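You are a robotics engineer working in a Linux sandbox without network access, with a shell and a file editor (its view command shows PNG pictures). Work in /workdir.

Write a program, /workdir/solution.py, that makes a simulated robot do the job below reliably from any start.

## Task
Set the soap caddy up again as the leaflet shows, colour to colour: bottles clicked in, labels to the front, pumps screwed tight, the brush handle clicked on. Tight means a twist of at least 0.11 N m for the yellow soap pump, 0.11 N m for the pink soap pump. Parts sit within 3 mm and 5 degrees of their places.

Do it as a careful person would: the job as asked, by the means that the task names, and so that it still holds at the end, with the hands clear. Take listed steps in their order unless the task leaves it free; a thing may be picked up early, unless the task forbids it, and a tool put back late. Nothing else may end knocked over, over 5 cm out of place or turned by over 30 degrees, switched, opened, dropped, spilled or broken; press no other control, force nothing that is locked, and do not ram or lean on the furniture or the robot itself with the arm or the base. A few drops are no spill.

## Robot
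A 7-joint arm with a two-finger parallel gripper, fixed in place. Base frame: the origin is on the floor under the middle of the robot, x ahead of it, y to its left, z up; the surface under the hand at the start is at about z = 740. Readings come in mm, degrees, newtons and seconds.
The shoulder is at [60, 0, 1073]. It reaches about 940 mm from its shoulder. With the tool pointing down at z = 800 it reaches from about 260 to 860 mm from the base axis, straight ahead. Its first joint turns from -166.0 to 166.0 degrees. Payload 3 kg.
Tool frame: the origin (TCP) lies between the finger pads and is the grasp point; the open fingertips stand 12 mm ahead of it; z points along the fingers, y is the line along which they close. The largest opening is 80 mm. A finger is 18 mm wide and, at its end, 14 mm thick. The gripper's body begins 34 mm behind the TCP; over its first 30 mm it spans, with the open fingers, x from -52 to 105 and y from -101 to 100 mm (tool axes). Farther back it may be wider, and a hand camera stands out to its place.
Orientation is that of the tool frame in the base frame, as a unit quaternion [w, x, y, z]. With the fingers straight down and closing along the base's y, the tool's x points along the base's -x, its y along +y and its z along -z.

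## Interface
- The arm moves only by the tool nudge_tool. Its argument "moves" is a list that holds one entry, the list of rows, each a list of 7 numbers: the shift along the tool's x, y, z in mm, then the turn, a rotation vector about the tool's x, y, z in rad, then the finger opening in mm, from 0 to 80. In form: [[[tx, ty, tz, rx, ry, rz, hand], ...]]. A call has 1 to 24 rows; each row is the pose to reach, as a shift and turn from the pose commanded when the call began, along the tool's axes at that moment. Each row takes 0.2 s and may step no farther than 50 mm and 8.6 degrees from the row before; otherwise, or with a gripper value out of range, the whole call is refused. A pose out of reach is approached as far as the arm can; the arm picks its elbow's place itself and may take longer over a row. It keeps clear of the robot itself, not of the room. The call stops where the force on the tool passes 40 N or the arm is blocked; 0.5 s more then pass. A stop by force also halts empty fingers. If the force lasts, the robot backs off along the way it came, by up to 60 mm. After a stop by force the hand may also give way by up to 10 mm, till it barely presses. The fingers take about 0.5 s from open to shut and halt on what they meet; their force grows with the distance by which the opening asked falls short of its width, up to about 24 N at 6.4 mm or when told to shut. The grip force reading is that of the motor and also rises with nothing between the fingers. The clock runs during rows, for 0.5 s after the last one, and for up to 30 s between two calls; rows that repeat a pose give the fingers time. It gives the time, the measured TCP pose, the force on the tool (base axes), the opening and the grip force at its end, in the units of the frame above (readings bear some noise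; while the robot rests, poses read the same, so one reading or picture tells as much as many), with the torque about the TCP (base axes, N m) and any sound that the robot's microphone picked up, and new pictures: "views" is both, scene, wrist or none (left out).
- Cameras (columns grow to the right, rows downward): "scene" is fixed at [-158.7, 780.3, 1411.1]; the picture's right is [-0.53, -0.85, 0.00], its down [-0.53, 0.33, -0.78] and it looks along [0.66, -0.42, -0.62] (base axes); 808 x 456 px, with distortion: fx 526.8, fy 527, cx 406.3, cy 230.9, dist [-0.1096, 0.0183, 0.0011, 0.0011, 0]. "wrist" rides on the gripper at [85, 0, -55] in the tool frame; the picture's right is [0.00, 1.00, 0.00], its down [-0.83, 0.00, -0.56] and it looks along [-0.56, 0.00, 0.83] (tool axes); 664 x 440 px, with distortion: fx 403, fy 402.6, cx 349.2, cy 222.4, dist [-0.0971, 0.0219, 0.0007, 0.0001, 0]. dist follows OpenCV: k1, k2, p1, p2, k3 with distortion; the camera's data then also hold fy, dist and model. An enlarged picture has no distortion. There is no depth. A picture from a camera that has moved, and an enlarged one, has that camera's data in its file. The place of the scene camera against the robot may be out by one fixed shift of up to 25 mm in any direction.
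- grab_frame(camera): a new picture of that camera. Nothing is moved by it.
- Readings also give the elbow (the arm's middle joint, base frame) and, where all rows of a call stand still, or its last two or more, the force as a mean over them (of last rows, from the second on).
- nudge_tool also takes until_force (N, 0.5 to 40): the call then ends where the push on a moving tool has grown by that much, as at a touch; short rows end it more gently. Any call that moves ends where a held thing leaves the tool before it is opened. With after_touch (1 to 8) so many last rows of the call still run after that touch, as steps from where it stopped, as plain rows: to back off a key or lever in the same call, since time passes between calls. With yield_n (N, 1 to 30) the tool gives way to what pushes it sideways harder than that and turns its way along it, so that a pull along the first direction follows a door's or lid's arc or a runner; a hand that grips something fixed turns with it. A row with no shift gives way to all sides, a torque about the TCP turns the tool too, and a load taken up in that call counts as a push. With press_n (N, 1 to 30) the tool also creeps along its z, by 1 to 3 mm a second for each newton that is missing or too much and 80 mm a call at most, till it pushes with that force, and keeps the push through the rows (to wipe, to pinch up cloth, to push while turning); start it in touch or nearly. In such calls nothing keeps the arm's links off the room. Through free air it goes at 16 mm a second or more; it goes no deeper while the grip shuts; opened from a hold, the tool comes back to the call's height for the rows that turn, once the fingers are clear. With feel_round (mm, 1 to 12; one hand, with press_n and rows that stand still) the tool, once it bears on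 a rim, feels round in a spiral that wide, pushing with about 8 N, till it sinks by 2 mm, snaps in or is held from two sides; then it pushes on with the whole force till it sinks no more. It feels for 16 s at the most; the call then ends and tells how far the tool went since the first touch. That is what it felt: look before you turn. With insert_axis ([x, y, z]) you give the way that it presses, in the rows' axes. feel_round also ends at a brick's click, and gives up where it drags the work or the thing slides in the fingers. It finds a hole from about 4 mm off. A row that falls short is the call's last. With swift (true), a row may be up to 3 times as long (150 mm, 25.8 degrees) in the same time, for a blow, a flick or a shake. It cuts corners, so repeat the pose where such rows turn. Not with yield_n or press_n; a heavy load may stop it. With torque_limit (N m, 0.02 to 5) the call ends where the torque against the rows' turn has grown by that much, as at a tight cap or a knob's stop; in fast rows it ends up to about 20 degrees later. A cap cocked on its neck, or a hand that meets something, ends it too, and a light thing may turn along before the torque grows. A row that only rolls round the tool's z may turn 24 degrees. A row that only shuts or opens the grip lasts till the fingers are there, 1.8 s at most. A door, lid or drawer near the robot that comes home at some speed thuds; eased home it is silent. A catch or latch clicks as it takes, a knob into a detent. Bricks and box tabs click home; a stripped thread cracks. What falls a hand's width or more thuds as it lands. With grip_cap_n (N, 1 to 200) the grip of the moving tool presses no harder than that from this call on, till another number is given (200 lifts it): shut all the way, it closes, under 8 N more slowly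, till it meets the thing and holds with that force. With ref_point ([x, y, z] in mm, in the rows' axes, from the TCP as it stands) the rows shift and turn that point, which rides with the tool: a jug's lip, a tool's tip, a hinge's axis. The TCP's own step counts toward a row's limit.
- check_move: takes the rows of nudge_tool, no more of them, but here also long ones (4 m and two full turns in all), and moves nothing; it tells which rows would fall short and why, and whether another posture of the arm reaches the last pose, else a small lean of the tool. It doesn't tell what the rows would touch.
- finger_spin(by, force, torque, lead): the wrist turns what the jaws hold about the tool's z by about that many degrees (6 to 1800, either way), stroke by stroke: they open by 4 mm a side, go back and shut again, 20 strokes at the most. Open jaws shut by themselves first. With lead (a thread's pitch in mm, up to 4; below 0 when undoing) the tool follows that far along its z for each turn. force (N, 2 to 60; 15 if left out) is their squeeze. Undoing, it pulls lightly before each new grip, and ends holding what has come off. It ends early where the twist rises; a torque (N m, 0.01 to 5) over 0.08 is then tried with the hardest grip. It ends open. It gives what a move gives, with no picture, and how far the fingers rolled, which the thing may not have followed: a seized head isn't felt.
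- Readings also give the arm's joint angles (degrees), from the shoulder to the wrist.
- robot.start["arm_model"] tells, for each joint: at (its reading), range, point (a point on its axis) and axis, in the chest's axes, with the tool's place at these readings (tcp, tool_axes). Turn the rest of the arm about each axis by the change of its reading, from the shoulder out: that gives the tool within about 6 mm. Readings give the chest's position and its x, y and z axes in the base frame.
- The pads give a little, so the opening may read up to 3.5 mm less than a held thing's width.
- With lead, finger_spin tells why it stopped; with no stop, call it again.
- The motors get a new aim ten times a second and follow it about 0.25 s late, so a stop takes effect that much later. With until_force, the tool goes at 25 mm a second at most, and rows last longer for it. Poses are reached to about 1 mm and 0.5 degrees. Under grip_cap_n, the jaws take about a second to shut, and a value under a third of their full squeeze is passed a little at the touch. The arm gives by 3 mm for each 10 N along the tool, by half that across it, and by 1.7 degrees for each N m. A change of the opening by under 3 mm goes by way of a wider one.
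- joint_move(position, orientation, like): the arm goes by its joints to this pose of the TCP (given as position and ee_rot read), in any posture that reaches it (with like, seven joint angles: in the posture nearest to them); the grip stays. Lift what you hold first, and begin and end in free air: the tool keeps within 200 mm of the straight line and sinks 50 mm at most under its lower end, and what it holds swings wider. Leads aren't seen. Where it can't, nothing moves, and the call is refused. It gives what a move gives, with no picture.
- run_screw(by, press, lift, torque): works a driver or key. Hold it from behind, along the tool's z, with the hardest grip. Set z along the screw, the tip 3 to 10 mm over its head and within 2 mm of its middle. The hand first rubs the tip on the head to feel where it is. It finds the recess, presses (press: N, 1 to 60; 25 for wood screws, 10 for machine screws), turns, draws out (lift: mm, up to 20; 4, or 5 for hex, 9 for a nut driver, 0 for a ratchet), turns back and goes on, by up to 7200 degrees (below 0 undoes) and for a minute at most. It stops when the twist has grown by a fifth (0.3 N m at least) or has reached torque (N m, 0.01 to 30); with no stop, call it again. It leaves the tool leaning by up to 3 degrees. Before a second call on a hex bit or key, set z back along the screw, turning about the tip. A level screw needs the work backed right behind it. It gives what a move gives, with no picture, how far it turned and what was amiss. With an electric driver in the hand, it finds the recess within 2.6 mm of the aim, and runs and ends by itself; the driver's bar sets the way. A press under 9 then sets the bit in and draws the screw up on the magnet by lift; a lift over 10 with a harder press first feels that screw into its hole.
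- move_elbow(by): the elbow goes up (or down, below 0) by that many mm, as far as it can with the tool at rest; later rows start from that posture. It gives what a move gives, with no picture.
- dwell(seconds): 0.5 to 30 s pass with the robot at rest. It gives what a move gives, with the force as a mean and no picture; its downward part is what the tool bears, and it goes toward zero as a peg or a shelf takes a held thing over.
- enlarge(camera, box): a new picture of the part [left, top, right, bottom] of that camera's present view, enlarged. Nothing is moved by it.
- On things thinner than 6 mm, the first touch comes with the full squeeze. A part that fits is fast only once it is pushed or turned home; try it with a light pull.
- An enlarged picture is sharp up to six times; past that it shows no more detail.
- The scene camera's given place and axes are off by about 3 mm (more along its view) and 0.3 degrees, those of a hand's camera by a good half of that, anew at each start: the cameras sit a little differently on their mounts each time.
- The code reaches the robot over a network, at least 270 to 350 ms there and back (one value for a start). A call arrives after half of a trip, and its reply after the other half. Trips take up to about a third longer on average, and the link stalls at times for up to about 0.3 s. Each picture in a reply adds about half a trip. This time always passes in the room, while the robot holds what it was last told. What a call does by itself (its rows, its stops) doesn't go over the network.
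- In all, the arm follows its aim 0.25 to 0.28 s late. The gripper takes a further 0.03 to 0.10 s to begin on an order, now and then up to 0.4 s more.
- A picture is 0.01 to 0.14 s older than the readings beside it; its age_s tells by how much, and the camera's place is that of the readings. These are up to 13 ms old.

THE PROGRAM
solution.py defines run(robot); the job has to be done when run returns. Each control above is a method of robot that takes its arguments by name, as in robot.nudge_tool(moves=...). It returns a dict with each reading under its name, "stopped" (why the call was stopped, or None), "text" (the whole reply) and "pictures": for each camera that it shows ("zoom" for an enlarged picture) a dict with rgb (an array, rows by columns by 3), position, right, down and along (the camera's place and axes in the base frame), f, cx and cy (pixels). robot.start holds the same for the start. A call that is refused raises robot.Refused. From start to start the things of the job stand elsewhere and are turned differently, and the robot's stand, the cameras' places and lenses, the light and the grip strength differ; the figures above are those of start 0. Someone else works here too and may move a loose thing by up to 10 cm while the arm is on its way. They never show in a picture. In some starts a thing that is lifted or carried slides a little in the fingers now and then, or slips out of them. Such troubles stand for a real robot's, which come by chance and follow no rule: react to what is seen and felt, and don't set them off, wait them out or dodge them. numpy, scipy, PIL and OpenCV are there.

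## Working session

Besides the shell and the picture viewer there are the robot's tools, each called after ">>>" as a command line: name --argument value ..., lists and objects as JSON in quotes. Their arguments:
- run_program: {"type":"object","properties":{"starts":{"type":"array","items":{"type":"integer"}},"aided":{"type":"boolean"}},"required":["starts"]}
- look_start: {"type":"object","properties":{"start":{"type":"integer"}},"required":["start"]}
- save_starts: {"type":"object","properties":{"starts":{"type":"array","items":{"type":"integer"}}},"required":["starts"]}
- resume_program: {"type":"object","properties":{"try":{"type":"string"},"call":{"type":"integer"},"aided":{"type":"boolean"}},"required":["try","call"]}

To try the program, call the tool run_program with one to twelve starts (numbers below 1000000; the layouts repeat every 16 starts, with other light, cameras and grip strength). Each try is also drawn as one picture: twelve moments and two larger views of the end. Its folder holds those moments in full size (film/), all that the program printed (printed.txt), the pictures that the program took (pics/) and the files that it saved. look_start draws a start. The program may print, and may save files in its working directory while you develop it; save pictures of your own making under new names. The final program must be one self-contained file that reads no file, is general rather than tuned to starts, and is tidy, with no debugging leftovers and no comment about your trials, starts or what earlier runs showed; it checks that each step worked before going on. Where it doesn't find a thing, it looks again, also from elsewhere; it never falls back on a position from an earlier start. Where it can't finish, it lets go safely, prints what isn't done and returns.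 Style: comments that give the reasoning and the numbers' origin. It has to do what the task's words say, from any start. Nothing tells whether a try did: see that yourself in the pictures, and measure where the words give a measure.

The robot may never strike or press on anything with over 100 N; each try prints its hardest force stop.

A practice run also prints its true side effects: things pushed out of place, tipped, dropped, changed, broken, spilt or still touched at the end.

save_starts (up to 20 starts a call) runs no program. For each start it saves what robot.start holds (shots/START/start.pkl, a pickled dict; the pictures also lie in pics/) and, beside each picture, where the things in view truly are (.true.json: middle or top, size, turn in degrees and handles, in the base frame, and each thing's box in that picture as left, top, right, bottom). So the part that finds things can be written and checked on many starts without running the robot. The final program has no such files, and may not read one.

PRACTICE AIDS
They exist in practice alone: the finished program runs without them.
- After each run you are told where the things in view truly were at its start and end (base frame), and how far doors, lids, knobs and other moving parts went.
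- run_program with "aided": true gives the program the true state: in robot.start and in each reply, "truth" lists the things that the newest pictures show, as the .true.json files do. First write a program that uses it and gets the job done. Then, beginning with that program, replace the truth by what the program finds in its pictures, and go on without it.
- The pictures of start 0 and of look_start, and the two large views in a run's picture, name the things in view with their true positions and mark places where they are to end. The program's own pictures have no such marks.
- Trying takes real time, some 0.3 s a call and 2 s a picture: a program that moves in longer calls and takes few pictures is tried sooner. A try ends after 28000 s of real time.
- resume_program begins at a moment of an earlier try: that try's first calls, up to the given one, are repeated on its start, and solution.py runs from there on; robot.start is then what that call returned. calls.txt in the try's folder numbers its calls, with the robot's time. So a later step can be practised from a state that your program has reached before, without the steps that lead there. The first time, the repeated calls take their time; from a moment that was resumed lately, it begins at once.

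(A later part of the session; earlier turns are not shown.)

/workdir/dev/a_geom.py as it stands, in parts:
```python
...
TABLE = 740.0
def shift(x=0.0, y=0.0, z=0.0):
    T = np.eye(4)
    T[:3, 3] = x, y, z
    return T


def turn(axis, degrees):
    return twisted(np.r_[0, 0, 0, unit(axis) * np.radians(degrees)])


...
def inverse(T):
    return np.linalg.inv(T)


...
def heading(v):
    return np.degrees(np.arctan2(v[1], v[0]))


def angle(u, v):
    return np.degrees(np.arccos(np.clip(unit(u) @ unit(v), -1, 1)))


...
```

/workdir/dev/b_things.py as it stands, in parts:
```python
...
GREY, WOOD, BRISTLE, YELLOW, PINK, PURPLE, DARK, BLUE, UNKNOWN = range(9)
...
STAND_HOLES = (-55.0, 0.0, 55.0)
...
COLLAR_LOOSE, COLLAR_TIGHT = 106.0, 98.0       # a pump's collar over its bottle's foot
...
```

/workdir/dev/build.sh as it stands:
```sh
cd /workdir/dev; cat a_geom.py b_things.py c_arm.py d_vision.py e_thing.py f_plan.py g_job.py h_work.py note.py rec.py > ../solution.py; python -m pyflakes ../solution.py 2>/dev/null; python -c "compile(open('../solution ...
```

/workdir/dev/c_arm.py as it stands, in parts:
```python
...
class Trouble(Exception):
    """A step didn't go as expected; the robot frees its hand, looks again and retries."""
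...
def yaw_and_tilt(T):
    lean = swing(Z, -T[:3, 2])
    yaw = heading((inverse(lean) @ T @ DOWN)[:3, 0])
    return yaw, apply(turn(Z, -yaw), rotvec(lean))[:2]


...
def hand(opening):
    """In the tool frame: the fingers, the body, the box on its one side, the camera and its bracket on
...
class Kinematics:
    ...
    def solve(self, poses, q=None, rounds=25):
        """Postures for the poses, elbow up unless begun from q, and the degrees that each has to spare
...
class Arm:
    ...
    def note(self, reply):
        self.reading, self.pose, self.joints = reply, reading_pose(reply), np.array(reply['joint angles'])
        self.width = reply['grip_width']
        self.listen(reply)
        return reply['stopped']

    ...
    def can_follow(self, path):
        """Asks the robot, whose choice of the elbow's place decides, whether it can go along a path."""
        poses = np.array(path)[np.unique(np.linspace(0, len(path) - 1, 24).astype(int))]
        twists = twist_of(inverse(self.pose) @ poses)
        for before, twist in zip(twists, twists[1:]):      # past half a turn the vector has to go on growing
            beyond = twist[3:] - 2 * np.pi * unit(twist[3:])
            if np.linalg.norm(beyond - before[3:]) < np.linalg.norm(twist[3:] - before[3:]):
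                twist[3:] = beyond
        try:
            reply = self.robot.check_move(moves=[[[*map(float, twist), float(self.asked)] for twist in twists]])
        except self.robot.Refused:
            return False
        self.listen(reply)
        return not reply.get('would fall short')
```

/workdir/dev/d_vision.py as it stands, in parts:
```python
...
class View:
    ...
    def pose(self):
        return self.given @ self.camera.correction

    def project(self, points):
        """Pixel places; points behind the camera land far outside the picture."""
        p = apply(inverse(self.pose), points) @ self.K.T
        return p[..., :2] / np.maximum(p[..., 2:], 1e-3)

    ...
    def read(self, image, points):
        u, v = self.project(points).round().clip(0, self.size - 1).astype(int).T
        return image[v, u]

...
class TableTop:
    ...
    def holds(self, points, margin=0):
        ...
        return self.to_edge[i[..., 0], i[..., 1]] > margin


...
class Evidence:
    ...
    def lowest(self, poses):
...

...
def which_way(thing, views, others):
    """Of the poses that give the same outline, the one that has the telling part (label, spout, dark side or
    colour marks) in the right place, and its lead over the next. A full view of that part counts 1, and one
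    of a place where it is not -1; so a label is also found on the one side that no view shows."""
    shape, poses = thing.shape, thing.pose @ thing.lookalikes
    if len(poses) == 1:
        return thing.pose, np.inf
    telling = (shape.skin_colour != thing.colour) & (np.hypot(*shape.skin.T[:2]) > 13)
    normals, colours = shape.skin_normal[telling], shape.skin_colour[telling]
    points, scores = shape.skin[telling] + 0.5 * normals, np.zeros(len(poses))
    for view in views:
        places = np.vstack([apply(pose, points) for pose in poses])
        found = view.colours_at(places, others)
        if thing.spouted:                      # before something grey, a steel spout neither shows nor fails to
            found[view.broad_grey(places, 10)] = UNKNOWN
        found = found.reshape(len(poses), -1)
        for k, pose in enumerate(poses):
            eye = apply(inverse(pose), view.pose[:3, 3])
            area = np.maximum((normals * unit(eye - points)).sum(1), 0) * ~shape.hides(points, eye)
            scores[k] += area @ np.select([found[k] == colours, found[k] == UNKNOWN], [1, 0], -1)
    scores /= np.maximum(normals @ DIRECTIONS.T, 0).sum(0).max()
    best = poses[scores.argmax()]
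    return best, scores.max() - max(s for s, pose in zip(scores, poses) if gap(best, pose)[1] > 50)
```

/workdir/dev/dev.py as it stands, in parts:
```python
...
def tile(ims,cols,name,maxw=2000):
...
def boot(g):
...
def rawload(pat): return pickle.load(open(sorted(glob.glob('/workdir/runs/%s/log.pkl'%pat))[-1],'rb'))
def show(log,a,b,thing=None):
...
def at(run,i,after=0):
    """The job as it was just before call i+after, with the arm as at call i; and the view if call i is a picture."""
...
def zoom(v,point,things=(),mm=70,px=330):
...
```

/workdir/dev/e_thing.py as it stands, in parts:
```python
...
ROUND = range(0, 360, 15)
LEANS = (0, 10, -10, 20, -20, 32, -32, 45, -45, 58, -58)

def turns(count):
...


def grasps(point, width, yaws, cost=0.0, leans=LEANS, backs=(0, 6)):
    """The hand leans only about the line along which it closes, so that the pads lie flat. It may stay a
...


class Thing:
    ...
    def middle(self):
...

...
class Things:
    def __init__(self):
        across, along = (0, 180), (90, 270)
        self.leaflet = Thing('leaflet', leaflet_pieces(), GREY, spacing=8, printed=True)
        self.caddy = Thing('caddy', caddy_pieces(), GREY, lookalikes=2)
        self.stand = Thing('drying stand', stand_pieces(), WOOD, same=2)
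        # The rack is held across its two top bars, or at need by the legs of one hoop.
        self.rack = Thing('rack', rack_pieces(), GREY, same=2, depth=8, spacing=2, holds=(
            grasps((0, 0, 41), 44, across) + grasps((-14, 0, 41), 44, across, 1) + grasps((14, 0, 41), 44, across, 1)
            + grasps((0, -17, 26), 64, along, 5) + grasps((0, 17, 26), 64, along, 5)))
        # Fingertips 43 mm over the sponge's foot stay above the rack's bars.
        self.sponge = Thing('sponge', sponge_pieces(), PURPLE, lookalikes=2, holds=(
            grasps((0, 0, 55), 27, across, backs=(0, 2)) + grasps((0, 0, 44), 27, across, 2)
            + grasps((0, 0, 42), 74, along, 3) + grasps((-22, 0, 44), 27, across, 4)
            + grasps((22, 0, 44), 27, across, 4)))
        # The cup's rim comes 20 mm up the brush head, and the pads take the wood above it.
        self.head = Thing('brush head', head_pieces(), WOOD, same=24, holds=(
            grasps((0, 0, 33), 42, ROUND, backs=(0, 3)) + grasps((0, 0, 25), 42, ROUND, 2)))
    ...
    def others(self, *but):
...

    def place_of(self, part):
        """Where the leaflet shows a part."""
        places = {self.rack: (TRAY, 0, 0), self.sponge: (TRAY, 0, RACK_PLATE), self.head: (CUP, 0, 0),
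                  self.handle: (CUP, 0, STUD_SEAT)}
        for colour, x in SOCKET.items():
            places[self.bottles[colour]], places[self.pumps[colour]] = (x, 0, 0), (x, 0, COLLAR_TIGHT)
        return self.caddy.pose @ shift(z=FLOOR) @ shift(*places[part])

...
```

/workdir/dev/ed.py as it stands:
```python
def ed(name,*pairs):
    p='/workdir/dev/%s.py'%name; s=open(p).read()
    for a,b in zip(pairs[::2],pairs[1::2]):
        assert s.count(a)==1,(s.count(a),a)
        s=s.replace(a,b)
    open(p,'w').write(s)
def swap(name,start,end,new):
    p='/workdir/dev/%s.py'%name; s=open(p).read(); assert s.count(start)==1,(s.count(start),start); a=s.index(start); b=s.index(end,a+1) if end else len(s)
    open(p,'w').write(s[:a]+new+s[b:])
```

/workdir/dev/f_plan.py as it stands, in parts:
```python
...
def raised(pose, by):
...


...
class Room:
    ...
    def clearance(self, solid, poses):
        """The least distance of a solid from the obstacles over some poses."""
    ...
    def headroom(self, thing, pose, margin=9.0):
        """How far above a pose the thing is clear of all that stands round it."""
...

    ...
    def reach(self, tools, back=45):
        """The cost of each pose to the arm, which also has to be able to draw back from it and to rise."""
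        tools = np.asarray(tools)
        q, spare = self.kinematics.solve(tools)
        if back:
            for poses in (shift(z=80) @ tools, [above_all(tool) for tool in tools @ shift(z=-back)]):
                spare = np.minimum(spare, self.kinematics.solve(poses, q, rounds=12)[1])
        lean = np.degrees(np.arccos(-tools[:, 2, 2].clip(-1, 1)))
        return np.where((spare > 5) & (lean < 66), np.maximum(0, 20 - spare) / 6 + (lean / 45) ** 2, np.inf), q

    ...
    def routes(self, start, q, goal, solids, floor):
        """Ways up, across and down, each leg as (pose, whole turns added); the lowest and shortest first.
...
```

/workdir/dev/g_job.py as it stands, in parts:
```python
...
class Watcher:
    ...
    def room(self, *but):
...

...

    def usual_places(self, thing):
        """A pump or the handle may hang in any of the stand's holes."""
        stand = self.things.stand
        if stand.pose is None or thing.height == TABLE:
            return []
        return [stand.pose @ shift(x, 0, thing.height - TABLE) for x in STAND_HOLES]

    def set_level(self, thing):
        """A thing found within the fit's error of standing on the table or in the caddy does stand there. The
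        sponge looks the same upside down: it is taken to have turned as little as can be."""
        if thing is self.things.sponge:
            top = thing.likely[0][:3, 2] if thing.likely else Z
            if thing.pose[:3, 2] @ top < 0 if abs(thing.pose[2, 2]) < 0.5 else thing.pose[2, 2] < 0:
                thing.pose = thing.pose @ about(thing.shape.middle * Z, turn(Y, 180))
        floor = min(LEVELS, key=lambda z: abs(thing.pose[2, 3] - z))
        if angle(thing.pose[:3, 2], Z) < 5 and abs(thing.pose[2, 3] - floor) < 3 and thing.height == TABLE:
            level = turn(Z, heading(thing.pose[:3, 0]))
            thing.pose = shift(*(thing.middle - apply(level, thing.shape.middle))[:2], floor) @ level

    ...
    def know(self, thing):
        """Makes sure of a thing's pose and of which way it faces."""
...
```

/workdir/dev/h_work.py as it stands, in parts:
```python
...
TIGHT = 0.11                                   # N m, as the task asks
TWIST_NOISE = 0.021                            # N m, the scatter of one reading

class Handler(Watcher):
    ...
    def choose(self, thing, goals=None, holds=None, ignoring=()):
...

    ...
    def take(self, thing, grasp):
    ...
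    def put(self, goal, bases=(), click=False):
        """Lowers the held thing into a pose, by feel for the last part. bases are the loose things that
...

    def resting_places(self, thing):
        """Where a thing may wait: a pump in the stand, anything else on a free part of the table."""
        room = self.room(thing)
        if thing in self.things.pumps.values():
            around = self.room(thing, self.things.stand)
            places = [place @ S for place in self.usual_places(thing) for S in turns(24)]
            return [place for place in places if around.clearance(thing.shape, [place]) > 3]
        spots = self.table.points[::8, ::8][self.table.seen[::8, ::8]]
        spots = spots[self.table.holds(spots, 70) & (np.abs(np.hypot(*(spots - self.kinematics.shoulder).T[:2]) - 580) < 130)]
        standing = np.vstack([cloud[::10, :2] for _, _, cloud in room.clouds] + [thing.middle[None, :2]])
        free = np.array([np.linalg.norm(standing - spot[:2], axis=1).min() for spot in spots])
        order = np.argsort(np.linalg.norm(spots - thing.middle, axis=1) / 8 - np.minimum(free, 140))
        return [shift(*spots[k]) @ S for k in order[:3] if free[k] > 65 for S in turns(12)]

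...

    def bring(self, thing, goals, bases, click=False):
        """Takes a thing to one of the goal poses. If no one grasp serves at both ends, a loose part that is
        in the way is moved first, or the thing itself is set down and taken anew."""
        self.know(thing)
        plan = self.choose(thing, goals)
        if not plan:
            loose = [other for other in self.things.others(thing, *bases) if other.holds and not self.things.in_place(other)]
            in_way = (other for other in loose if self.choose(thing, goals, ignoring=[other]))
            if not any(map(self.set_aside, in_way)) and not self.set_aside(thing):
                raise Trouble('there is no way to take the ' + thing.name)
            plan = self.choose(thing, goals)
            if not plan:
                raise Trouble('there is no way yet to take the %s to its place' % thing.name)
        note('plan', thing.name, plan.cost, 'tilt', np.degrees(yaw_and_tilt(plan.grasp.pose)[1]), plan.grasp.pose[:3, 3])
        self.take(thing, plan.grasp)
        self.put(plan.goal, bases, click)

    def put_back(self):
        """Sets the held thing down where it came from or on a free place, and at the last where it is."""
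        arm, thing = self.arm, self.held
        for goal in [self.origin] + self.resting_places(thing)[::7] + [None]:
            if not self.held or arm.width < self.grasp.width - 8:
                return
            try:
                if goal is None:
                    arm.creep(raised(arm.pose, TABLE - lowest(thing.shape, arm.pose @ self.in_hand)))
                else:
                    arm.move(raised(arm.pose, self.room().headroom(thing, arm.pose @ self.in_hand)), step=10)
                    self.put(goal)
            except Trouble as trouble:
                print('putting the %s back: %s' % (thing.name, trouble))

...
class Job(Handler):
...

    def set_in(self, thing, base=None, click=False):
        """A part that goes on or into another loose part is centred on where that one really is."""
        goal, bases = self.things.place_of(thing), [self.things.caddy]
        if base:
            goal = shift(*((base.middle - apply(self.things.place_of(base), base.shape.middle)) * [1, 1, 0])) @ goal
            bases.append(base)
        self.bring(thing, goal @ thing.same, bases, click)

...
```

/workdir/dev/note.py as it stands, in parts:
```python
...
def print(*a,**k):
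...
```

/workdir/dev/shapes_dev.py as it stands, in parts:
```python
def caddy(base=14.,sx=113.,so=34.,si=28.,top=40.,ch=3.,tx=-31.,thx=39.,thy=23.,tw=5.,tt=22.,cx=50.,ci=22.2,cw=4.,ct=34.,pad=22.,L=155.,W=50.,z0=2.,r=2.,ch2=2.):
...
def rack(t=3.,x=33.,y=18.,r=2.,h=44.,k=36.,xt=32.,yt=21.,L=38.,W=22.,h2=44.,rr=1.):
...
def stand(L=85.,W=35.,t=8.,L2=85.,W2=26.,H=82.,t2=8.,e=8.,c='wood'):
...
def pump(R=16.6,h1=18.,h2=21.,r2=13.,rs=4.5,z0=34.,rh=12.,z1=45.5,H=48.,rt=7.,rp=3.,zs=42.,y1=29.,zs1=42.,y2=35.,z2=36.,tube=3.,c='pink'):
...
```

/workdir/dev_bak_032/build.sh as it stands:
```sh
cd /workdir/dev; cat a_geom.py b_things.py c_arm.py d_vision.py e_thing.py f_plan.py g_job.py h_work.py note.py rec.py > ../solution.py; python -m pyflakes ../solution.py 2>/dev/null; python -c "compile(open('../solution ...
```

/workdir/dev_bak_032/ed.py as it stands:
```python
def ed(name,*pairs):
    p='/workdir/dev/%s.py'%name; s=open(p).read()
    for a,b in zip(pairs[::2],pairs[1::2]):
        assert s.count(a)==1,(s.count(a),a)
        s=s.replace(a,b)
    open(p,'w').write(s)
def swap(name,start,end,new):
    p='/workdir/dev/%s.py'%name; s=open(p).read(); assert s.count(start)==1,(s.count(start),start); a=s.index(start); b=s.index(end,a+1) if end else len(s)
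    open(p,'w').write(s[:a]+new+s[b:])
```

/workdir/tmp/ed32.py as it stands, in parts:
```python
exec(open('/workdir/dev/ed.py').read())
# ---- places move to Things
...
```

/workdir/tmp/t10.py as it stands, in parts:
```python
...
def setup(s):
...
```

```bash
cd /workdir; export OMP_NUM_THREADS=1 OPENBLAS_NUM_THREADS=1; python - <<'E'
exec(open('/workdir/dev/ed.py').read())
ed('e_thing','LEANS = (0, 10, -10, 20, -20, 32, -32, 45, -45, 58, -58)','LEANS = (0, 10, -10, 20, -20, 32, -32, 45, -45, 58, -58, 70, -70, 80, -80)')
ed('f_plan','(lean < 66)','(lean < 85)')
E
echo "print(J.kinematics.limits)" >> tmp/t14.py; time python tmp/t14.py | grep "^[23P\[ ]"
```

```text
34 [ 0.  0. 17.] lean 45 world 55 reach inf own -6.6 low -0.4 inf True
34 [ 0.  0. 17.] lean 58 world 42 reach inf own -7.4 low 1.6 inf True
34 [ 0.  0. 17.] lean 70 world 30 reach 2.9 own -6.7 low 1.7 inf True
34 [ 0.  0. 17.] lean 80 world 20 reach 0.2 own -4.9 low 2.2 2.658931390107496 True
34 [ 0.  0. 17.] lean 70 world 30 reach 2.9 own -6.7 low 0.9 inf True
34 [ 0.  0. 17.] lean 80 world 20 reach 0.2 own -4.9 low 2.2 2.658931390107496 True
34 [-2. -4. 13.] lean 70 world 33 reach inf own -0.6 low -1.7 inf True
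34 [-2. -4. 12.] lean 80 world 25 reach inf own 2.0 low -0.8 inf True
34 [ 0.  0. 11.] lean 45 world 55 reach inf own -10.9 low 0.6 inf True
34 [-1. -3. 15.] lean 45 world 55 reach inf own -5.9 low 3.5 2.0258972411892113 True
34 [ 0.  0. 11.] lean 58 world 42 reach inf own -10.5 low 2.6 2.4330194070216455 True
34 [-1. -4. 14.] lean 58 world 42 reach inf own -5.5 low 6.4 0.8817854846255518 True
34 [ 0.  0. 11.] lean 70 world 30 reach 2.8 own -8.8 low 2.7 2.403915431062742 True
34 [-1. -5. 13.] lean 70 world 30 reach 2.7 own -3.8 low 7.0 0.6850286458405639 True
34 [ 0.  0. 11.] lean 80 world 20 reach 0.2 own -5.9 low 3.2 2.130618196423397 True
34 [-1. -5. 12.] lean 80 world 20 reach 0.2 own -0.9 low 7.9 0.45676442838326914 True
34 [-0. -5. 12.] lean 80 world 25 reach 0.3 own -2.0 low -1.4 inf True
34 [-2. -4. 13.] lean 70 world 33 reach inf own -0.6 low -1.7 inf True
34 [-2. -4. 12.] lean 80 world 25 reach 1.2 own 2.0 low -0.8 inf True
34 [ 0.  0. 11.] lean 70 world 30 reach 2.8 own -8.8 low 1.9 inf True
34 [-1. -5. 13.] lean 70 world 30 reach 2.7 own -3.8 low 6.2 0.9261653176648852 True
34 [ 0.  0. 11.] lean 80 world 20 reach 0.2 own -5.9 low 3.2 2.130618196423397 True
34 [-1. -5. 12.] lean 80 world 20 reach 0.2 own -0.9 low 7.9 0.45676442838326914 True
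34 [-0. -5. 12.] lean 80 world 25 reach 0.3 own -2.0 low -1.4 inf True
23 [-4. -7. 42.] lean 80 world 25 reach inf own -4.2 low -1.9 inf True
23 [-1. -5. 47.] lean 45 world 55 reach 3.0 own 2.1 low 0.1 inf True
23 [-1. -3. 43.] lean 58 world 42 reach inf own 2.1 low 0.5 inf True
23 [-2. -7. 45.] lean 58 world 42 reach inf own 2.1 low 3.5 1.9974780553139642 True
23 [-1. -4. 42.] lean 70 world 30 reach inf own 2.1 low 1.1 inf True
23 [-2. -7. 44.] lean 70 world 30 reach inf own 2.1 low 4.6 1.5394467779295862 True
23 [ 0.  0. 41.] lean 80 world 20 reach 0.6 own -0.7 low -1.8 inf True
23 [-1. -4. 42.] lean 80 world 20 reach 0.6 own 2.1 low 1.9 inf True
23 [-2. -8. 42.] lean 80 world 20 reach 0.5 own 2.1 low 5.7 1.1073487510314164 True
23 [-4. -7. 42.] lean 80 world 25 reach 1.9 own -4.2 low -1.9 inf True
23 [-1. -4. 42.] lean 70 world 30 reach inf own 2.1 low 0.2 inf True
23 [-2. -7. 44.] lean 70 world 30 reach inf own 2.1 low 3.7 1.9140613478668846 True
23 [ 0.  0. 41.] lean 80 world 20 reach 0.6 own -0.7 low -1.8 inf True
23 [-1. -4. 42.] lean 80 world 20 reach 0.6 own 2.1 low 1.9 inf True
23 [-2. -8. 42.] lean 80 world 20 reach 0.5 own 2.1 low 5.7 1.1073487510314164 True
PLAN direct 1 None
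PLAN aside 72 (np.float64(17.162499539823095), 23, array([428.5 , 350.67, 860.  ]), np.float64(79.99999999999999))
[[-164.  -99. -164.    6. -164.  -33. -209.]
 [ 164.   99.  164.  174.  164.  179.  119.]]
real	0m6.015s
user	0m5.377s
sys	0m0.629s
```

```bash
cd /workdir; export OMP_NUM_THREADS=1 OPENBLAS_NUM_THREADS=1; python - <<'E'
exec(open('/workdir/dev/ed.py').read())
swap('g_job','    def usual_places(self, thing):','    def set_level','''    def usual_places(self, thing):
        """Besides the stand, a part may be in its place already; a pump also loosely."""
        things = self.things
        if not thing.holds or things.caddy.pose is None:
            return things.hangs(thing)
        rises = (0, COLLAR_LOOSE - COLLAR_TIGHT) if thing.spouted else (0,)
        return things.hangs(thing) + [raised(things.place_of(thing), by) for by in rises]

''')
swap('h_work','    def usual_places(self, thing):','    def set_in','')
ed('e_thing','''    def place_of(self, part):''','''    def hangs(self, thing):
        """A pump or the handle may hang in any of the stand's holes."""
        if self.stand.pose is None or thing.height == TABLE:
            return []
        return [self.stand.pose @ shift(x, 0, thing.height - TABLE) for x in STAND_HOLES]

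    def place_of(self, part):''')
ed('h_work','''        if thing in self.things.pumps.values():
            around''','''        if thing.spouted:
            around''','for place in self.usual_places(thing) for S','for place in self.things.hangs(thing) for S')
E
cat > tmp/t14.py <<'E'
exec(open('/workdir/tmp/t10.py').read().split("if __name__")[0])
J=setup(7); T=J.things; pump=T.pumps[YELLOW]
def plans():
  for name,goals in (('direct',[raised(T.place_of(pump),8)@turn(Z,174)]),('aside',J.resting_places(pump))):
    p=J.choose(pump,goals); print('PLAN',name,len(goals),p and (p.cost,p.grasp.width,p.goal[:3,3],angle(-(p.goal@p.grasp.pose)[:3,2],Z),heading((p.goal@p.grasp.pose)[:3,2])))
    if p:
        th=pump; J.held=th; room=J.room(); a=raised(th.pose,room.headroom(th,th.pose))@p.grasp.pose; b=raised(p.goal,room.headroom(th,p.goal))@p.grasp.pose
        q=J.kinematics.solve([a])[0][0]; r=next(room.routes(a,q,b,[(hand(p.grasp.width),np.eye(4)),(th.shape,inverse(p.grasp.pose))],TABLE+15),None); J.held=None
        print('route',r and [(l[:3,3].round(),n) for l,n in r[0]],q.round(),J.kinematics.solve([b]))
plans()
for t in (T.rack,T.sponge,T.head,*T.bottles.values()): t.pose=T.place_of(t)
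plans()
E
time python tmp/t14.py
```

```text
PLAN direct 1 None
PLAN aside 24 None
PLAN direct 1 None
PLAN aside 24 (np.float64(17.21720016968861), 23, array([687.57,  53.11, 822.  ]), np.float64(80.00000000000001), np.float64(34.0))
route [(array([522., 134., 944.]), 0), (array([513.,  76., 944.]), 0), (array([513.,  76., 944.]), 0), (array([681.,  49., 944.]), 0), (array([681.,  49., 944.]), 0)] [  42.   30.  -26.  147.  -19.  -14. -138.] (array([[ -15.39,   18.76,   11.78,  130.26,  132.65,   54.21, -159.95]]), array([31.35]))
real	0m10.344s
user	0m8.195s
sys	0m2.151s
```

```bash
cd /workdir; export OMP_NUM_THREADS=1 OPENBLAS_NUM_THREADS=1; grep -n "" runs/031_start7/notes.txt | head -20; cat > tmp/t15.py <<'E'
exec(open('/workdir/dev/dev.py').read()); boot(globals())
J,_=at('031_start7',30); log=J.log
idx=[i for i,(n,k,r) in enumerate(log[:110]) if n=='grab_frame' and k['camera']=='wrist']
ims=[]
for i in idx:
    J,v=at('031_start7',i); p=np.array([540,120,760.])
    u=v.project(p)
    if (u>60).all() and (u<v.size-60).all(): ims.append(zoom(v,p,mm=110,px=400))
tile(ims[:8],4,'a.png')
E
python tmp/t15.py
```

```text
1:[39] done the table looked over True
2:[39] way rack inf
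3:[39] plan rack 1.66 tilt [0.0, 0.0] [-0.0, 0.0, 47.0]
4:[48] PRINT rack in place: the fingers touched something on the way to the rack
5:[51] done rack in place False
6:[51] plan rack 1.65 tilt [0.0, 0.0] [-0.0, 0.0, 47.0]
7:[58] PRINT rack in place: the fingers touched something on the way to the rack
8:[61] done rack in place False
9:[61] plan rack 1.65 tilt [0.0, 0.0] [0.0, -0.0, 47.0]
10:[73] in hand rack 0.88 [-0.2, -0.08, 0.95, -0.22, -1.18, -0.11]
11:[78] in hand rack 0.96 [-0.9, -0.14, 1.1, 0.47, -0.1, -0.04]
12:[78] track caddy [0.53, -0.17] 0.05
13:[81] seat rack high -1.88 [0.0, -0.75] [-0.2, -0.6, 2.9] []
14:[81] seat rack high -1.88 [0.0, -0.75] [-0.2, -0.6, 2.9] []
15:[84] done rack in place True
16:[84] way sponge 1.11
17:[84] plan sponge 4.15 tilt [0.0, -10.0] [0.35, -0.0, 56.97]
18:[95] in hand sponge 0.94 [-0.67, 0.75, 0.11, 0.0, -0.49, 0.07]
19:[101] in hand sponge 0.88 [1.56, 0.43, -0.29, 0.06, 0.53, 0.05]
20:[101] track caddy [-1.14, 0.82] 0.10
```

View /workdir/tmp/a.png

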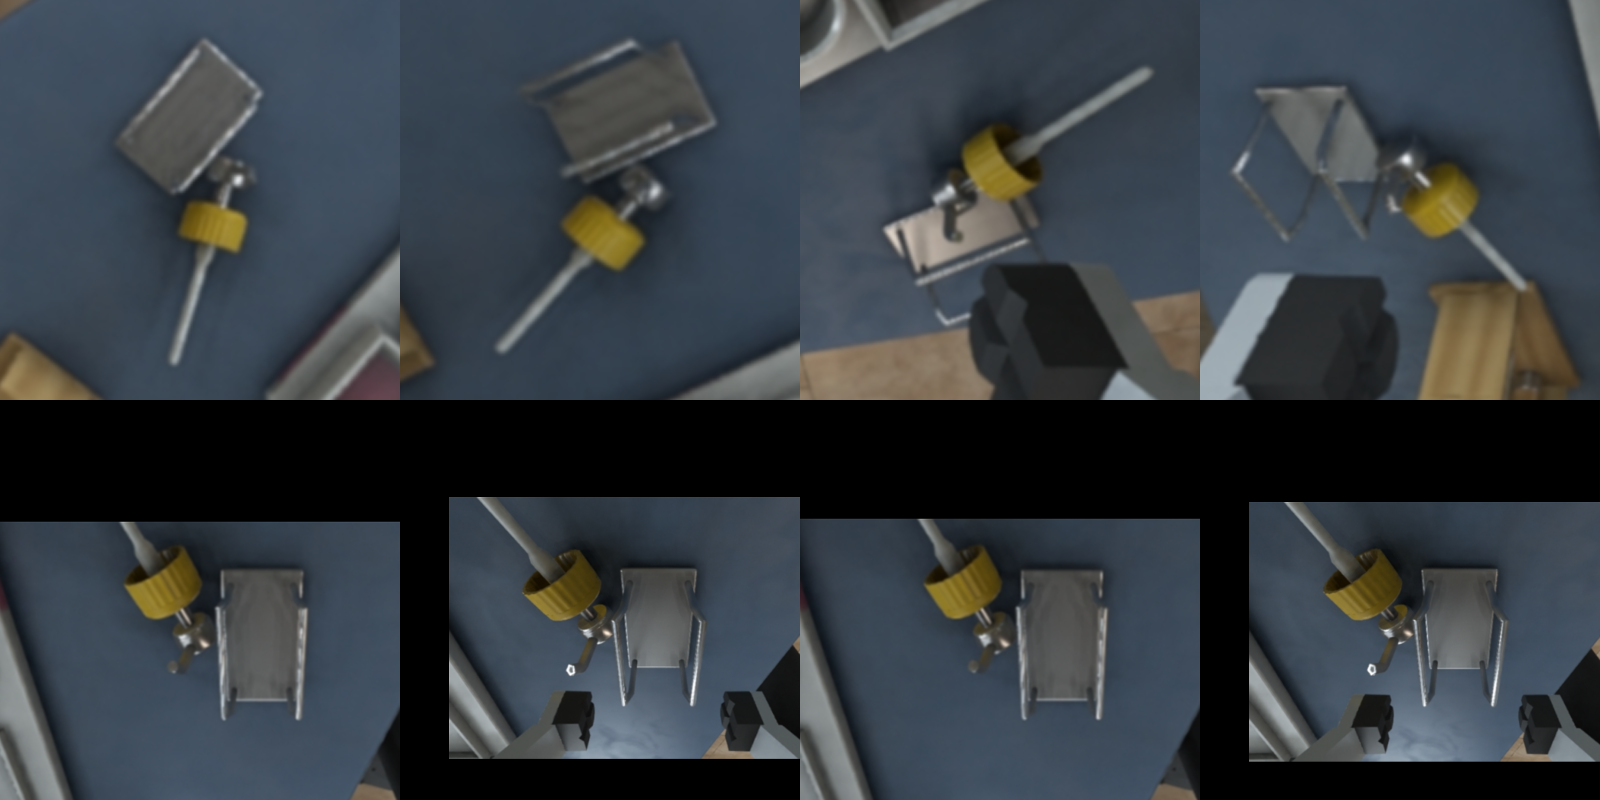

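```bash
cd /workdir; export OMP_NUM_THREADS=1 OPENBLAS_NUM_THREADS=1; python - <<'E'
exec(open('/workdir/dev/ed.py').read())
ed('e_thing','''            grasps((0, 0, 41), 44, across) + grasps((-14, 0, 41), 44, across, 1) + grasps((14, 0, 41), 44, across, 1)
''','''            [grasp for x in (0, -12, 12, -23, 23) for grasp in grasps((x, 0, 41), 44, across, abs(x) / 12)]
''')
swap('h_work','    def resting_places(self, thing):','    def bring(self','''    def resting_places(self, thing, upright=True):
        """Where a thing may wait: on a free part of the table, or a pump in the stand. One that has fallen and is
        to stay lying is turned so that its top points across the arm, from where the wrist can stand it up."""
        if upright and thing.spouted:
            around = self.room(thing, self.things.stand)
            places = [place @ S for place in self.things.hangs(thing) for S in turns(24)]
            return [place for place in places if around.clearance(thing.shape, [place]) > 3]
        spots, shoulder = self.table.points[::8, ::8][self.table.seen[::8, ::8]], self.kinematics.shoulder
        spots = spots[self.table.holds(spots, 90) & (np.abs(np.hypot(*(spots - shoulder).T[:2]) - 580) < 130)]
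        standing = np.vstack([cloud[::10, :2] for _, _, cloud in self.room(thing).clouds])
        free = np.array([np.linalg.norm(standing - spot[:2], axis=1).min() for spot in spots])
        away = np.linalg.norm(spots - thing.middle, axis=1)
        order = np.argsort(np.abs(away - 100) / 8 - np.minimum(free, 140))
        spots = [spots[k] for k in order[:4] if free[k] > 65]
        if upright:
            return [shift(*spot) @ S for spot in spots for S in turns(12)]
        lying = shift(*-thing.middle[:2], -lowest(thing.shape, thing.pose)) @ thing.pose
        return [shift(*spot) @ turn(Z, heading(spot - shoulder) + by - heading(thing.pose[:3, 2])) @ lying
                for spot in spots for by in (-120, -90, -60, 60, 90, 120)]

    def set_aside(self, thing):
        """Puts a thing where it is easier to take. Tells whether there was a way to."""
        self.know(thing)
        places = [self.resting_places(thing, upright) for upright in {True, thing.upright}]
        plans = [plan for plan in (self.choose(thing, goals) for goals in places if goals) if plan]
        if plans:
            plan = min(plans, key=lambda plan: plan.cost + AWKWARD / 2 * (plan.goal[2, 2] < 0.9))
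            note('aside', thing.name, [p.cost for p in plans], plan.goal[:3, 3], plan.grasp.width)
            self.take(thing, plan.grasp)
            self.put(plan.goal)
        return bool(plans)

''')
ed('h_work','''TWIST_NOISE = 0.021 ''','''AWKWARD = 10.0                                 # a plan's cost with the hand far aslant or close to things
TWIST_NOISE = 0.021 ''')
E
cat > tmp/t14.py <<'E'
exec(open('/workdir/tmp/t10.py').read().split("if __name__")[0])
J=setup(7); T=J.things; pump=T.pumps[YELLOW]
def plan(th,name,goals):
    p=J.choose(th,goals); print('PLAN',name,len(goals),p and (round(p.cost,1),p.grasp.width,p.grasp.pose[:3,3].round(),p.goal[:3,3].round(),round(angle(-(th.pose@p.grasp.pose)[:3,2],Z)),round(angle(-(p.goal@p.grasp.pose)[:3,2],Z)),round(heading((p.goal@p.grasp.pose)[:3,2]))))
    return p
def plans():
  for name,goals in (('direct',[raised(T.place_of(pump),8)@turn(Z,174)]),('aside',J.resting_places(pump)),('lying',J.resting_places(pump,False))):
    p=plan(pump,name,goals)
  return p
plan(T.rack,'rack',T.place_of(T.rack)@T.rack.same)
plans()
for t in (T.rack,T.sponge,T.head,*T.bottles.values()): t.pose=T.place_of(t)
pump.pose=plans().goal
plans()
for a in (-60,60):
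  P=pump.pose; pump.pose=P@turn(Z,a); pump.pose[2,3]+=TABLE-lowest(pump.shape,pump.pose); plans(); pump.pose=P
E
time python tmp/t14.py
```

```text
PLAN rack 2 (np.float64(2.1), 44, array([-23.,   0.,  41.]), array([502., 315., 754.]), 0, 0, 154)
PLAN direct 1 None
PLAN aside 24 None
PLAN lying 24 None
PLAN direct 1 None
PLAN aside 24 (np.float64(17.2), 23, array([-2., -8., 42.]), array([688.,  53., 822.]), 20, 80, 34)
PLAN lying 24 (np.float64(15.4), 23, array([-2., -8., 42.]), array([490., 539., 760.]), 20, 20, -11)
PLAN direct 1 (np.float64(15.7), 23, array([-2., -7., 45.]), array([429., 351., 860.]), 42, 58, -137)
PLAN aside 24 (np.float64(15.8), 23, array([-2., -7., 45.]), array([688.,  53., 822.]), 42, 58, 49)
PLAN lying 24 (np.float64(15.0), 23, array([-2., -8., 42.]), array([490., 539., 760.]), 20, 20, -11)
PLAN direct 1 (np.float64(11.7), 34, array([ 0.,  0., 17.]), array([429., 351., 860.]), 20, 80, -77)
PLAN aside 24 (np.float64(12.9), 34, array([ 0.,  0., 17.]), array([688.,  53., 822.]), 20, 80, -26)
PLAN lying 24 (np.float64(8.9), 34, array([ 3., -3., 12.]), array([492., 548., 760.]), 20, 20, -11)
PLAN direct 1 (np.float64(12.3), 34, array([-5., -1., 13.]), array([429., 351., 860.]), 30, 70, 163)
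PLAN aside 24 (np.float64(12.9), 34, array([ 0.,  0., 17.]), array([688.,  53., 822.]), 20, 80, -26)
PLAN lying 24 (np.float64(8.9), 34, array([-5., -1., 12.]), array([449., 571., 760.]), 20, 20, -6)
real	0m26.259s
user	0m24.964s
sys	0m1.147s
```

```bash
cd /workdir; export OMP_NUM_THREADS=1 OPENBLAS_NUM_THREADS=1; python - <<'E'
exec(open('/workdir/dev/ed.py').read())
swap('h_work','    def bring(self','    def put_back','''    def bring(self, thing, goals, bases, click=False):
        """Takes a thing to one of the goal poses. If no one grasp serves well at both ends, a loose part that is
        in the way is moved first, or the thing itself is set down and taken anew."""
        things = self.things
        self.know(thing)
        plan = self.choose(thing, goals)
        cost = plan.cost if plan else np.inf
        if cost > AWKWARD:
            loose = [other for other in things.others(thing, *bases) if other.holds and not other.seated]
            without = ((other, self.choose(thing, goals, ignoring=[other])) for other in loose)
            in_way = (other for other, freed in without if freed and freed.cost < cost - AWKWARD / 2)
            if any(map(self.set_aside, in_way)) or not (plan and thing.upright) and self.set_aside(thing):
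                plan = self.choose(thing, goals)
        if not plan:
            raise Trouble('there is no way yet to take the %s to its place' % thing.name)
        note('plan', thing.name, plan.cost, 'tilt', np.degrees(yaw_and_tilt(plan.grasp.pose)[1]), plan.grasp.pose[:3, 3])
        self.take(thing, plan.grasp)
        self.put(plan.goal, bases, click)

''')
ed('h_work','''on a free part of the table, or a pump in the stand. One that has fallen and is
        to stay lying is turned so that its top points across the arm, from where the wrist can stand it up."""
        if upright and thing.spouted:''','''on a free part of the table, or where it came from in the stand. One that
        is to stay lying is turned so that its top points across the arm, from where the wrist can stand it up."""
        if upright and thing.height > TABLE:''')
E
bash dev/build.sh
```

```text
(no output)
```

>>> run_program --starts '[7,9,4,5]' --aided true

```text
start 7: the program ran to its end; ended at 1890 s after 828 calls; force stops 1, the hardest at 40 N; side effects: none; picture: runs/032_start7/film.png
truly, at the start (base frame, mm): soap caddy middle [531.0, 301.0, 760.0], turned -26.0 degrees; sponge rack middle [501.0, 105.0, 763.0], turned -28.0 degrees; scouring sponge middle [846.0, 161.0, 768.0], turned -171.0 degrees; brush head middle [364.0, 602.0, 763.0], turned 0.0 degrees; dish soap bottle middle [286.0, 427.0, 796.0], turned -6.0 degrees; yellow soap pump middle [573.0, 134.0, 772.0], turned 84.0 degrees; hand soap bottle middle [401.0, 480.0, 796.0], turned 79.0 degrees; pink soap pump middle [733.0, 19.0, 811.0], turned -26.0 degrees; brush handle middle [787.0, 5.0, 806.0], turned -26.0 degrees; drying stand middle [737.0, 29.0, 781.0], turned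 -26.0 degrees
truly, at the end (base frame, mm): soap caddy middle [531.0, 300.0, 760.0], turned -26.0 degrees; sponge rack middle [502.0, 314.0, 777.0], turned -27.0 degrees; scouring sponge middle [505.0, 314.0, 786.0], turned -26.0 degrees; brush head middle [577.0, 279.0, 777.0], turned -9.0 degrees; dish soap bottle middle [430.0, 350.0, 810.0], turned -28.0 degrees; yellow soap pump middle [426.0, 341.0, 841.0], turned -23.0 degrees; hand soap bottle middle [632.0, 251.0, 810.0], turned -28.0 degrees; pink soap pump middle [628.0, 241.0, 841.0], turned -24.0 degrees; brush handle middle [577.0, 279.0, 848.0], turned 5.0 degrees; leaflet middle [711.0, 525.0, 873.0], turned -43.0 degrees
rack in place: moved: rack
yellow pump on its bottle: the yellow pump has shifted
yellow pump on its bottle: the yellow pump has shifted
yellow pump facing the front: the spout is -5 degrees off
pink pump facing the front: the spout is 8 degrees off
The caddy is set up.
calls 828 cpu 271

start 9: the program ran to its end; ended at 931 s after 420 calls; force stops 0; side effects: none; picture: runs/032_start9/film.png
truly, at the start (base frame, mm): soap caddy middle [607.0, 467.0, 760.0], turned -35.0 degrees; sponge rack middle [367.0, 482.0, 763.0], turned 149.0 degrees; scouring sponge middle [541.0, 241.0, 768.0], turned 29.0 degrees; brush head middle [322.0, 582.0, 763.0], turned 85.0 degrees; dish soap bottle middle [368.0, 718.0, 796.0], turned 61.0 degrees; yellow soap pump middle [788.0, 266.0, 811.0], turned -26.0 degrees; hand soap bottle middle [403.0, 629.0, 796.0], turned -111.0 degrees; pink soap pump middle [837.0, 242.0, 811.0], turned -26.0 degrees; brush handle middle [891.0, 227.0, 806.0], turned -26.0 degrees
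truly, at the end (base frame, mm): soap caddy middle [608.0, 467.0, 760.0], turned -35.0 degrees; sponge rack middle [582.0, 485.0, 777.0], turned 145.0 degrees; scouring sponge middle [583.0, 484.0, 786.0], turned -35.0 degrees; brush head middle [650.0, 438.0, 777.0], turned 50.0 degrees; dish soap bottle middle [516.0, 532.0, 810.0], turned -36.0 degrees; yellow soap pump middle [510.0, 524.0, 841.0], turned -37.0 degrees; hand soap bottle middle [700.0, 401.0, 810.0], turned -37.0 degrees; pink soap pump middle [695.0, 393.0, 841.0], turned -34.0 degrees; brush handle middle [650.0, 438.0, 848.0], turned -2.0 degrees
pink pump tight: the arm did not arrive: short by 1 mm, 132 degrees
The caddy is set up.
calls 420 cpu 135

start 4: the program ran to its end; ended at 1428 s after 631 calls; force stops 0; side effects: none; picture: runs/032_start4/film.png
truly, at the start (base frame, mm): soap caddy middle [452.0, 476.0, 760.0], turned -97.0 degrees; sponge rack middle [192.0, 563.0, 763.0], turned 74.0 degrees; scouring sponge middle [608.0, 196.0, 768.0], turned 24.0 degrees; brush head middle [157.0, 685.0, 763.0], turned -61.0 degrees; dish soap bottle middle [302.0, 837.0, 796.0], turned 83.0 degrees; yellow soap pump middle [620.0, 340.0, 811.0], turned -13.0 degrees; hand soap bottle middle [389.0, 736.0, 796.0], turned -150.0 degrees; pink soap pump middle [673.0, 328.0, 811.0], turned -13.0 degrees; brush handle middle [729.0, 326.0, 806.0], turned -13.0 degrees; drying stand middle [676.0, 338.0, 781.0], turned -13.0 degrees
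truly, at the end (base frame, mm): soap caddy middle [452.0, 475.0, 760.0], turned -97.0 degrees; sponge rack middle [456.0, 507.0, 777.0], turned 83.0 degrees; scouring sponge middle [455.0, 508.0, 786.0], turned -97.0 degrees; brush head middle [447.0, 426.0, 777.0], turned -101.0 degrees; dish soap bottle middle [466.0, 588.0, 810.0], turned -99.0 degrees; yellow soap pump middle [455.0, 589.0, 841.0], turned -98.0 degrees; hand soap bottle middle [439.0, 363.0, 810.0], turned -97.0 degrees; pink soap pump middle [429.0, 365.0, 841.0], turned -100.0 degrees; brush handle middle [447.0, 426.0, 848.0], turned 10.0 degrees; leaflet middle [704.0, 719.0, 873.0], turned -44.0 degrees; drying stand middle [676.0, 338.0, 781.0], turned -13.0 degrees
brush head in place: the thing slipped out of the fingers
yellow pump tight: the arm did not arrive: short by 3 mm, 132 degrees
yellow pump facing the front: the spout is 5 degrees off
pink pump tight: the arm did not arrive: short by 4 mm, 109 degrees
The caddy is set up.
calls 631 cpu 191

start 5: the program ran to its end; ended at 829 s after 370 calls; force stops 0; side effects: none; picture: runs/032_start5/film.png
truly, at the start (base frame, mm): soap caddy middle [379.0, 319.0, 760.0], turned -152.0 degrees; sponge rack middle [133.0, 377.0, 763.0], turned -42.0 degrees; scouring sponge middle [567.0, -29.0, 768.0], turned 3.0 degrees; brush head middle [259.0, 424.0, 763.0], turned -50.0 degrees; dish soap bottle middle [168.0, 455.0, 796.0], turned -84.0 degrees; yellow soap pump middle [539.0, 186.0, 811.0], turned -31.0 degrees; hand soap bottle middle [341.0, 538.0, 796.0], turned -96.0 degrees; pink soap pump middle [586.0, 157.0, 811.0], turned -31.0 degrees; brush handle middle [639.0, 138.0, 806.0], turned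 -31.0 degrees; drying stand middle [592.0, 166.0, 781.0], turned -31.0 degrees
truly, at the end (base frame, mm): soap caddy middle [379.0, 318.0, 760.0], turned -152.0 degrees; sponge rack middle [407.0, 332.0, 777.0], turned 28.0 degrees; scouring sponge middle [406.0, 332.0, 786.0], turned -152.0 degrees; brush head middle [334.0, 294.0, 777.0], turned -120.0 degrees; dish soap bottle middle [479.0, 370.0, 811.0], turned -154.0 degrees; yellow soap pump middle [474.0, 379.0, 842.0], turned -155.0 degrees; hand soap bottle middle [279.0, 266.0, 811.0], turned -153.0 degrees; pink soap pump middle [283.0, 256.0, 844.0], turned 22.0 degrees; drying stand middle [592.0, 166.0, 781.0], turned -31.0 degrees
brush head in place: moved: brush head
pink pump tight: the arm did not arrive: short by 1 mm, 117 degrees
pink pump tight: the arm did not arrive: short by 133 mm, 0 degrees
pink pump tight: the arm did not arrive: short by 133 mm, 0 degrees
pink pump tight: the arm did not arrive: short by 133 mm, 0 degrees
pink pump tight: the arm did not arrive: short by 133 mm, 0 degrees
pink pump tight: the arm did not arrive: short by 133 mm, 0 degrees
pink pump tight: the arm did not arrive: short by 133 mm, 0 degrees
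Not done: pink pump tight, pink pump facing the front, yellow bottle still clicked in, pink bottle still clicked in, brush handle clicked in place, the result checked
calls 370 cpu 120
```

```bash
cd /workdir; export OMP_NUM_THREADS=1 OPENBLAS_NUM_THREADS=1; grep -n "PRINT" runs/032_start*/notes.txt | cut -c1-150; cat > tmp/t16.py <<'E'
exec(open('/workdir/dev/dev.py').read()); boot(globals())
run,a,b=sys.argv[1],int(sys.argv[2]),int(sys.argv[3]); log=rawload(run)
for i in range(a,b+1):
    show(log,i,i)
    r=log[i][2]
    if 'joint angles' in r and len(sys.argv)>4: _print('      q',np.round(r['joint angles']).tolist())
    if log[i][0]=='check_move': _print('      ',r.get('text','')[:200].replace('\n',' '))
E
```

```text
runs/032_start4/notes.txt:27:[105] PRINT brush head in place: the thing slipped out of the fingers
runs/032_start4/notes.txt:75:[271] PRINT yellow pump tight: the arm did not arrive: short by 3 mm, 132 degrees
runs/032_start4/notes.txt:93:[327] PRINT yellow pump facing the front: the spout is 5 degrees off
runs/032_start4/notes.txt:162:[510] PRINT pink pump tight: the arm did not arrive: short by 4 mm, 109 degrees
runs/032_start4/notes.txt:201:[631] PRINT The caddy is set up.
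runs/032_start5/notes.txt:26:[98] PRINT brush head in place: moved: brush head
runs/032_start5/notes.txt:106:[338] PRINT pink pump tight: the arm did not arrive: short by 1 mm, 117 degrees
runs/032_start5/notes.txt:108:[343] PRINT pink pump tight: the arm did not arrive: short by 133 mm, 0 degrees
runs/032_start5/notes.txt:110:[348] PRINT pink pump tight: the arm did not arrive: short by 133 mm, 0 degrees
runs/032_start5/notes.txt:112:[353] PRINT pink pump tight: the arm did not arrive: short by 133 mm, 0 degrees
runs/032_start5/notes.txt:114:[358] PRINT pink pump tight: the arm did not arrive: short by 133 mm, 0 degrees
runs/032_start5/notes.txt:116:[363] PRINT pink pump tight: the arm did not arrive: short by 133 mm, 0 degrees
runs/032_start5/notes.txt:118:[368] PRINT pink pump tight: the arm did not arrive: short by 133 mm, 0 degrees
runs/032_start5/notes.txt:120:[370] PRINT Not done: pink pump tight, pink pump facing the front, yellow bottle still clicked in, pink bottle still cli
runs/032_start7/notes.txt:9:[48] PRINT rack in place: moved: rack
runs/032_start7/notes.txt:51:[218] PRINT yellow pump on its bottle: the yellow pump has shifted
runs/032_start7/notes.txt:54:[227] PRINT yellow pump on its bottle: the yellow pump has shifted
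runs/032_start7/notes.txt:92:[351] PRINT yellow pump facing the front: the spout is -5 degrees off
runs/032_start7/notes.txt:177:[595] PRINT pink pump facing the front: the spout is 8 degrees off
runs/032_start7/notes.txt:258:[828] PRINT The caddy is set up.
runs/032_start9/notes.txt:97:[312] PRINT pink pump tight: the arm did not arrive: short by 1 mm, 132 degrees
runs/032_start9/notes.txt:134:[420] PRINT The caddy is set up.
```

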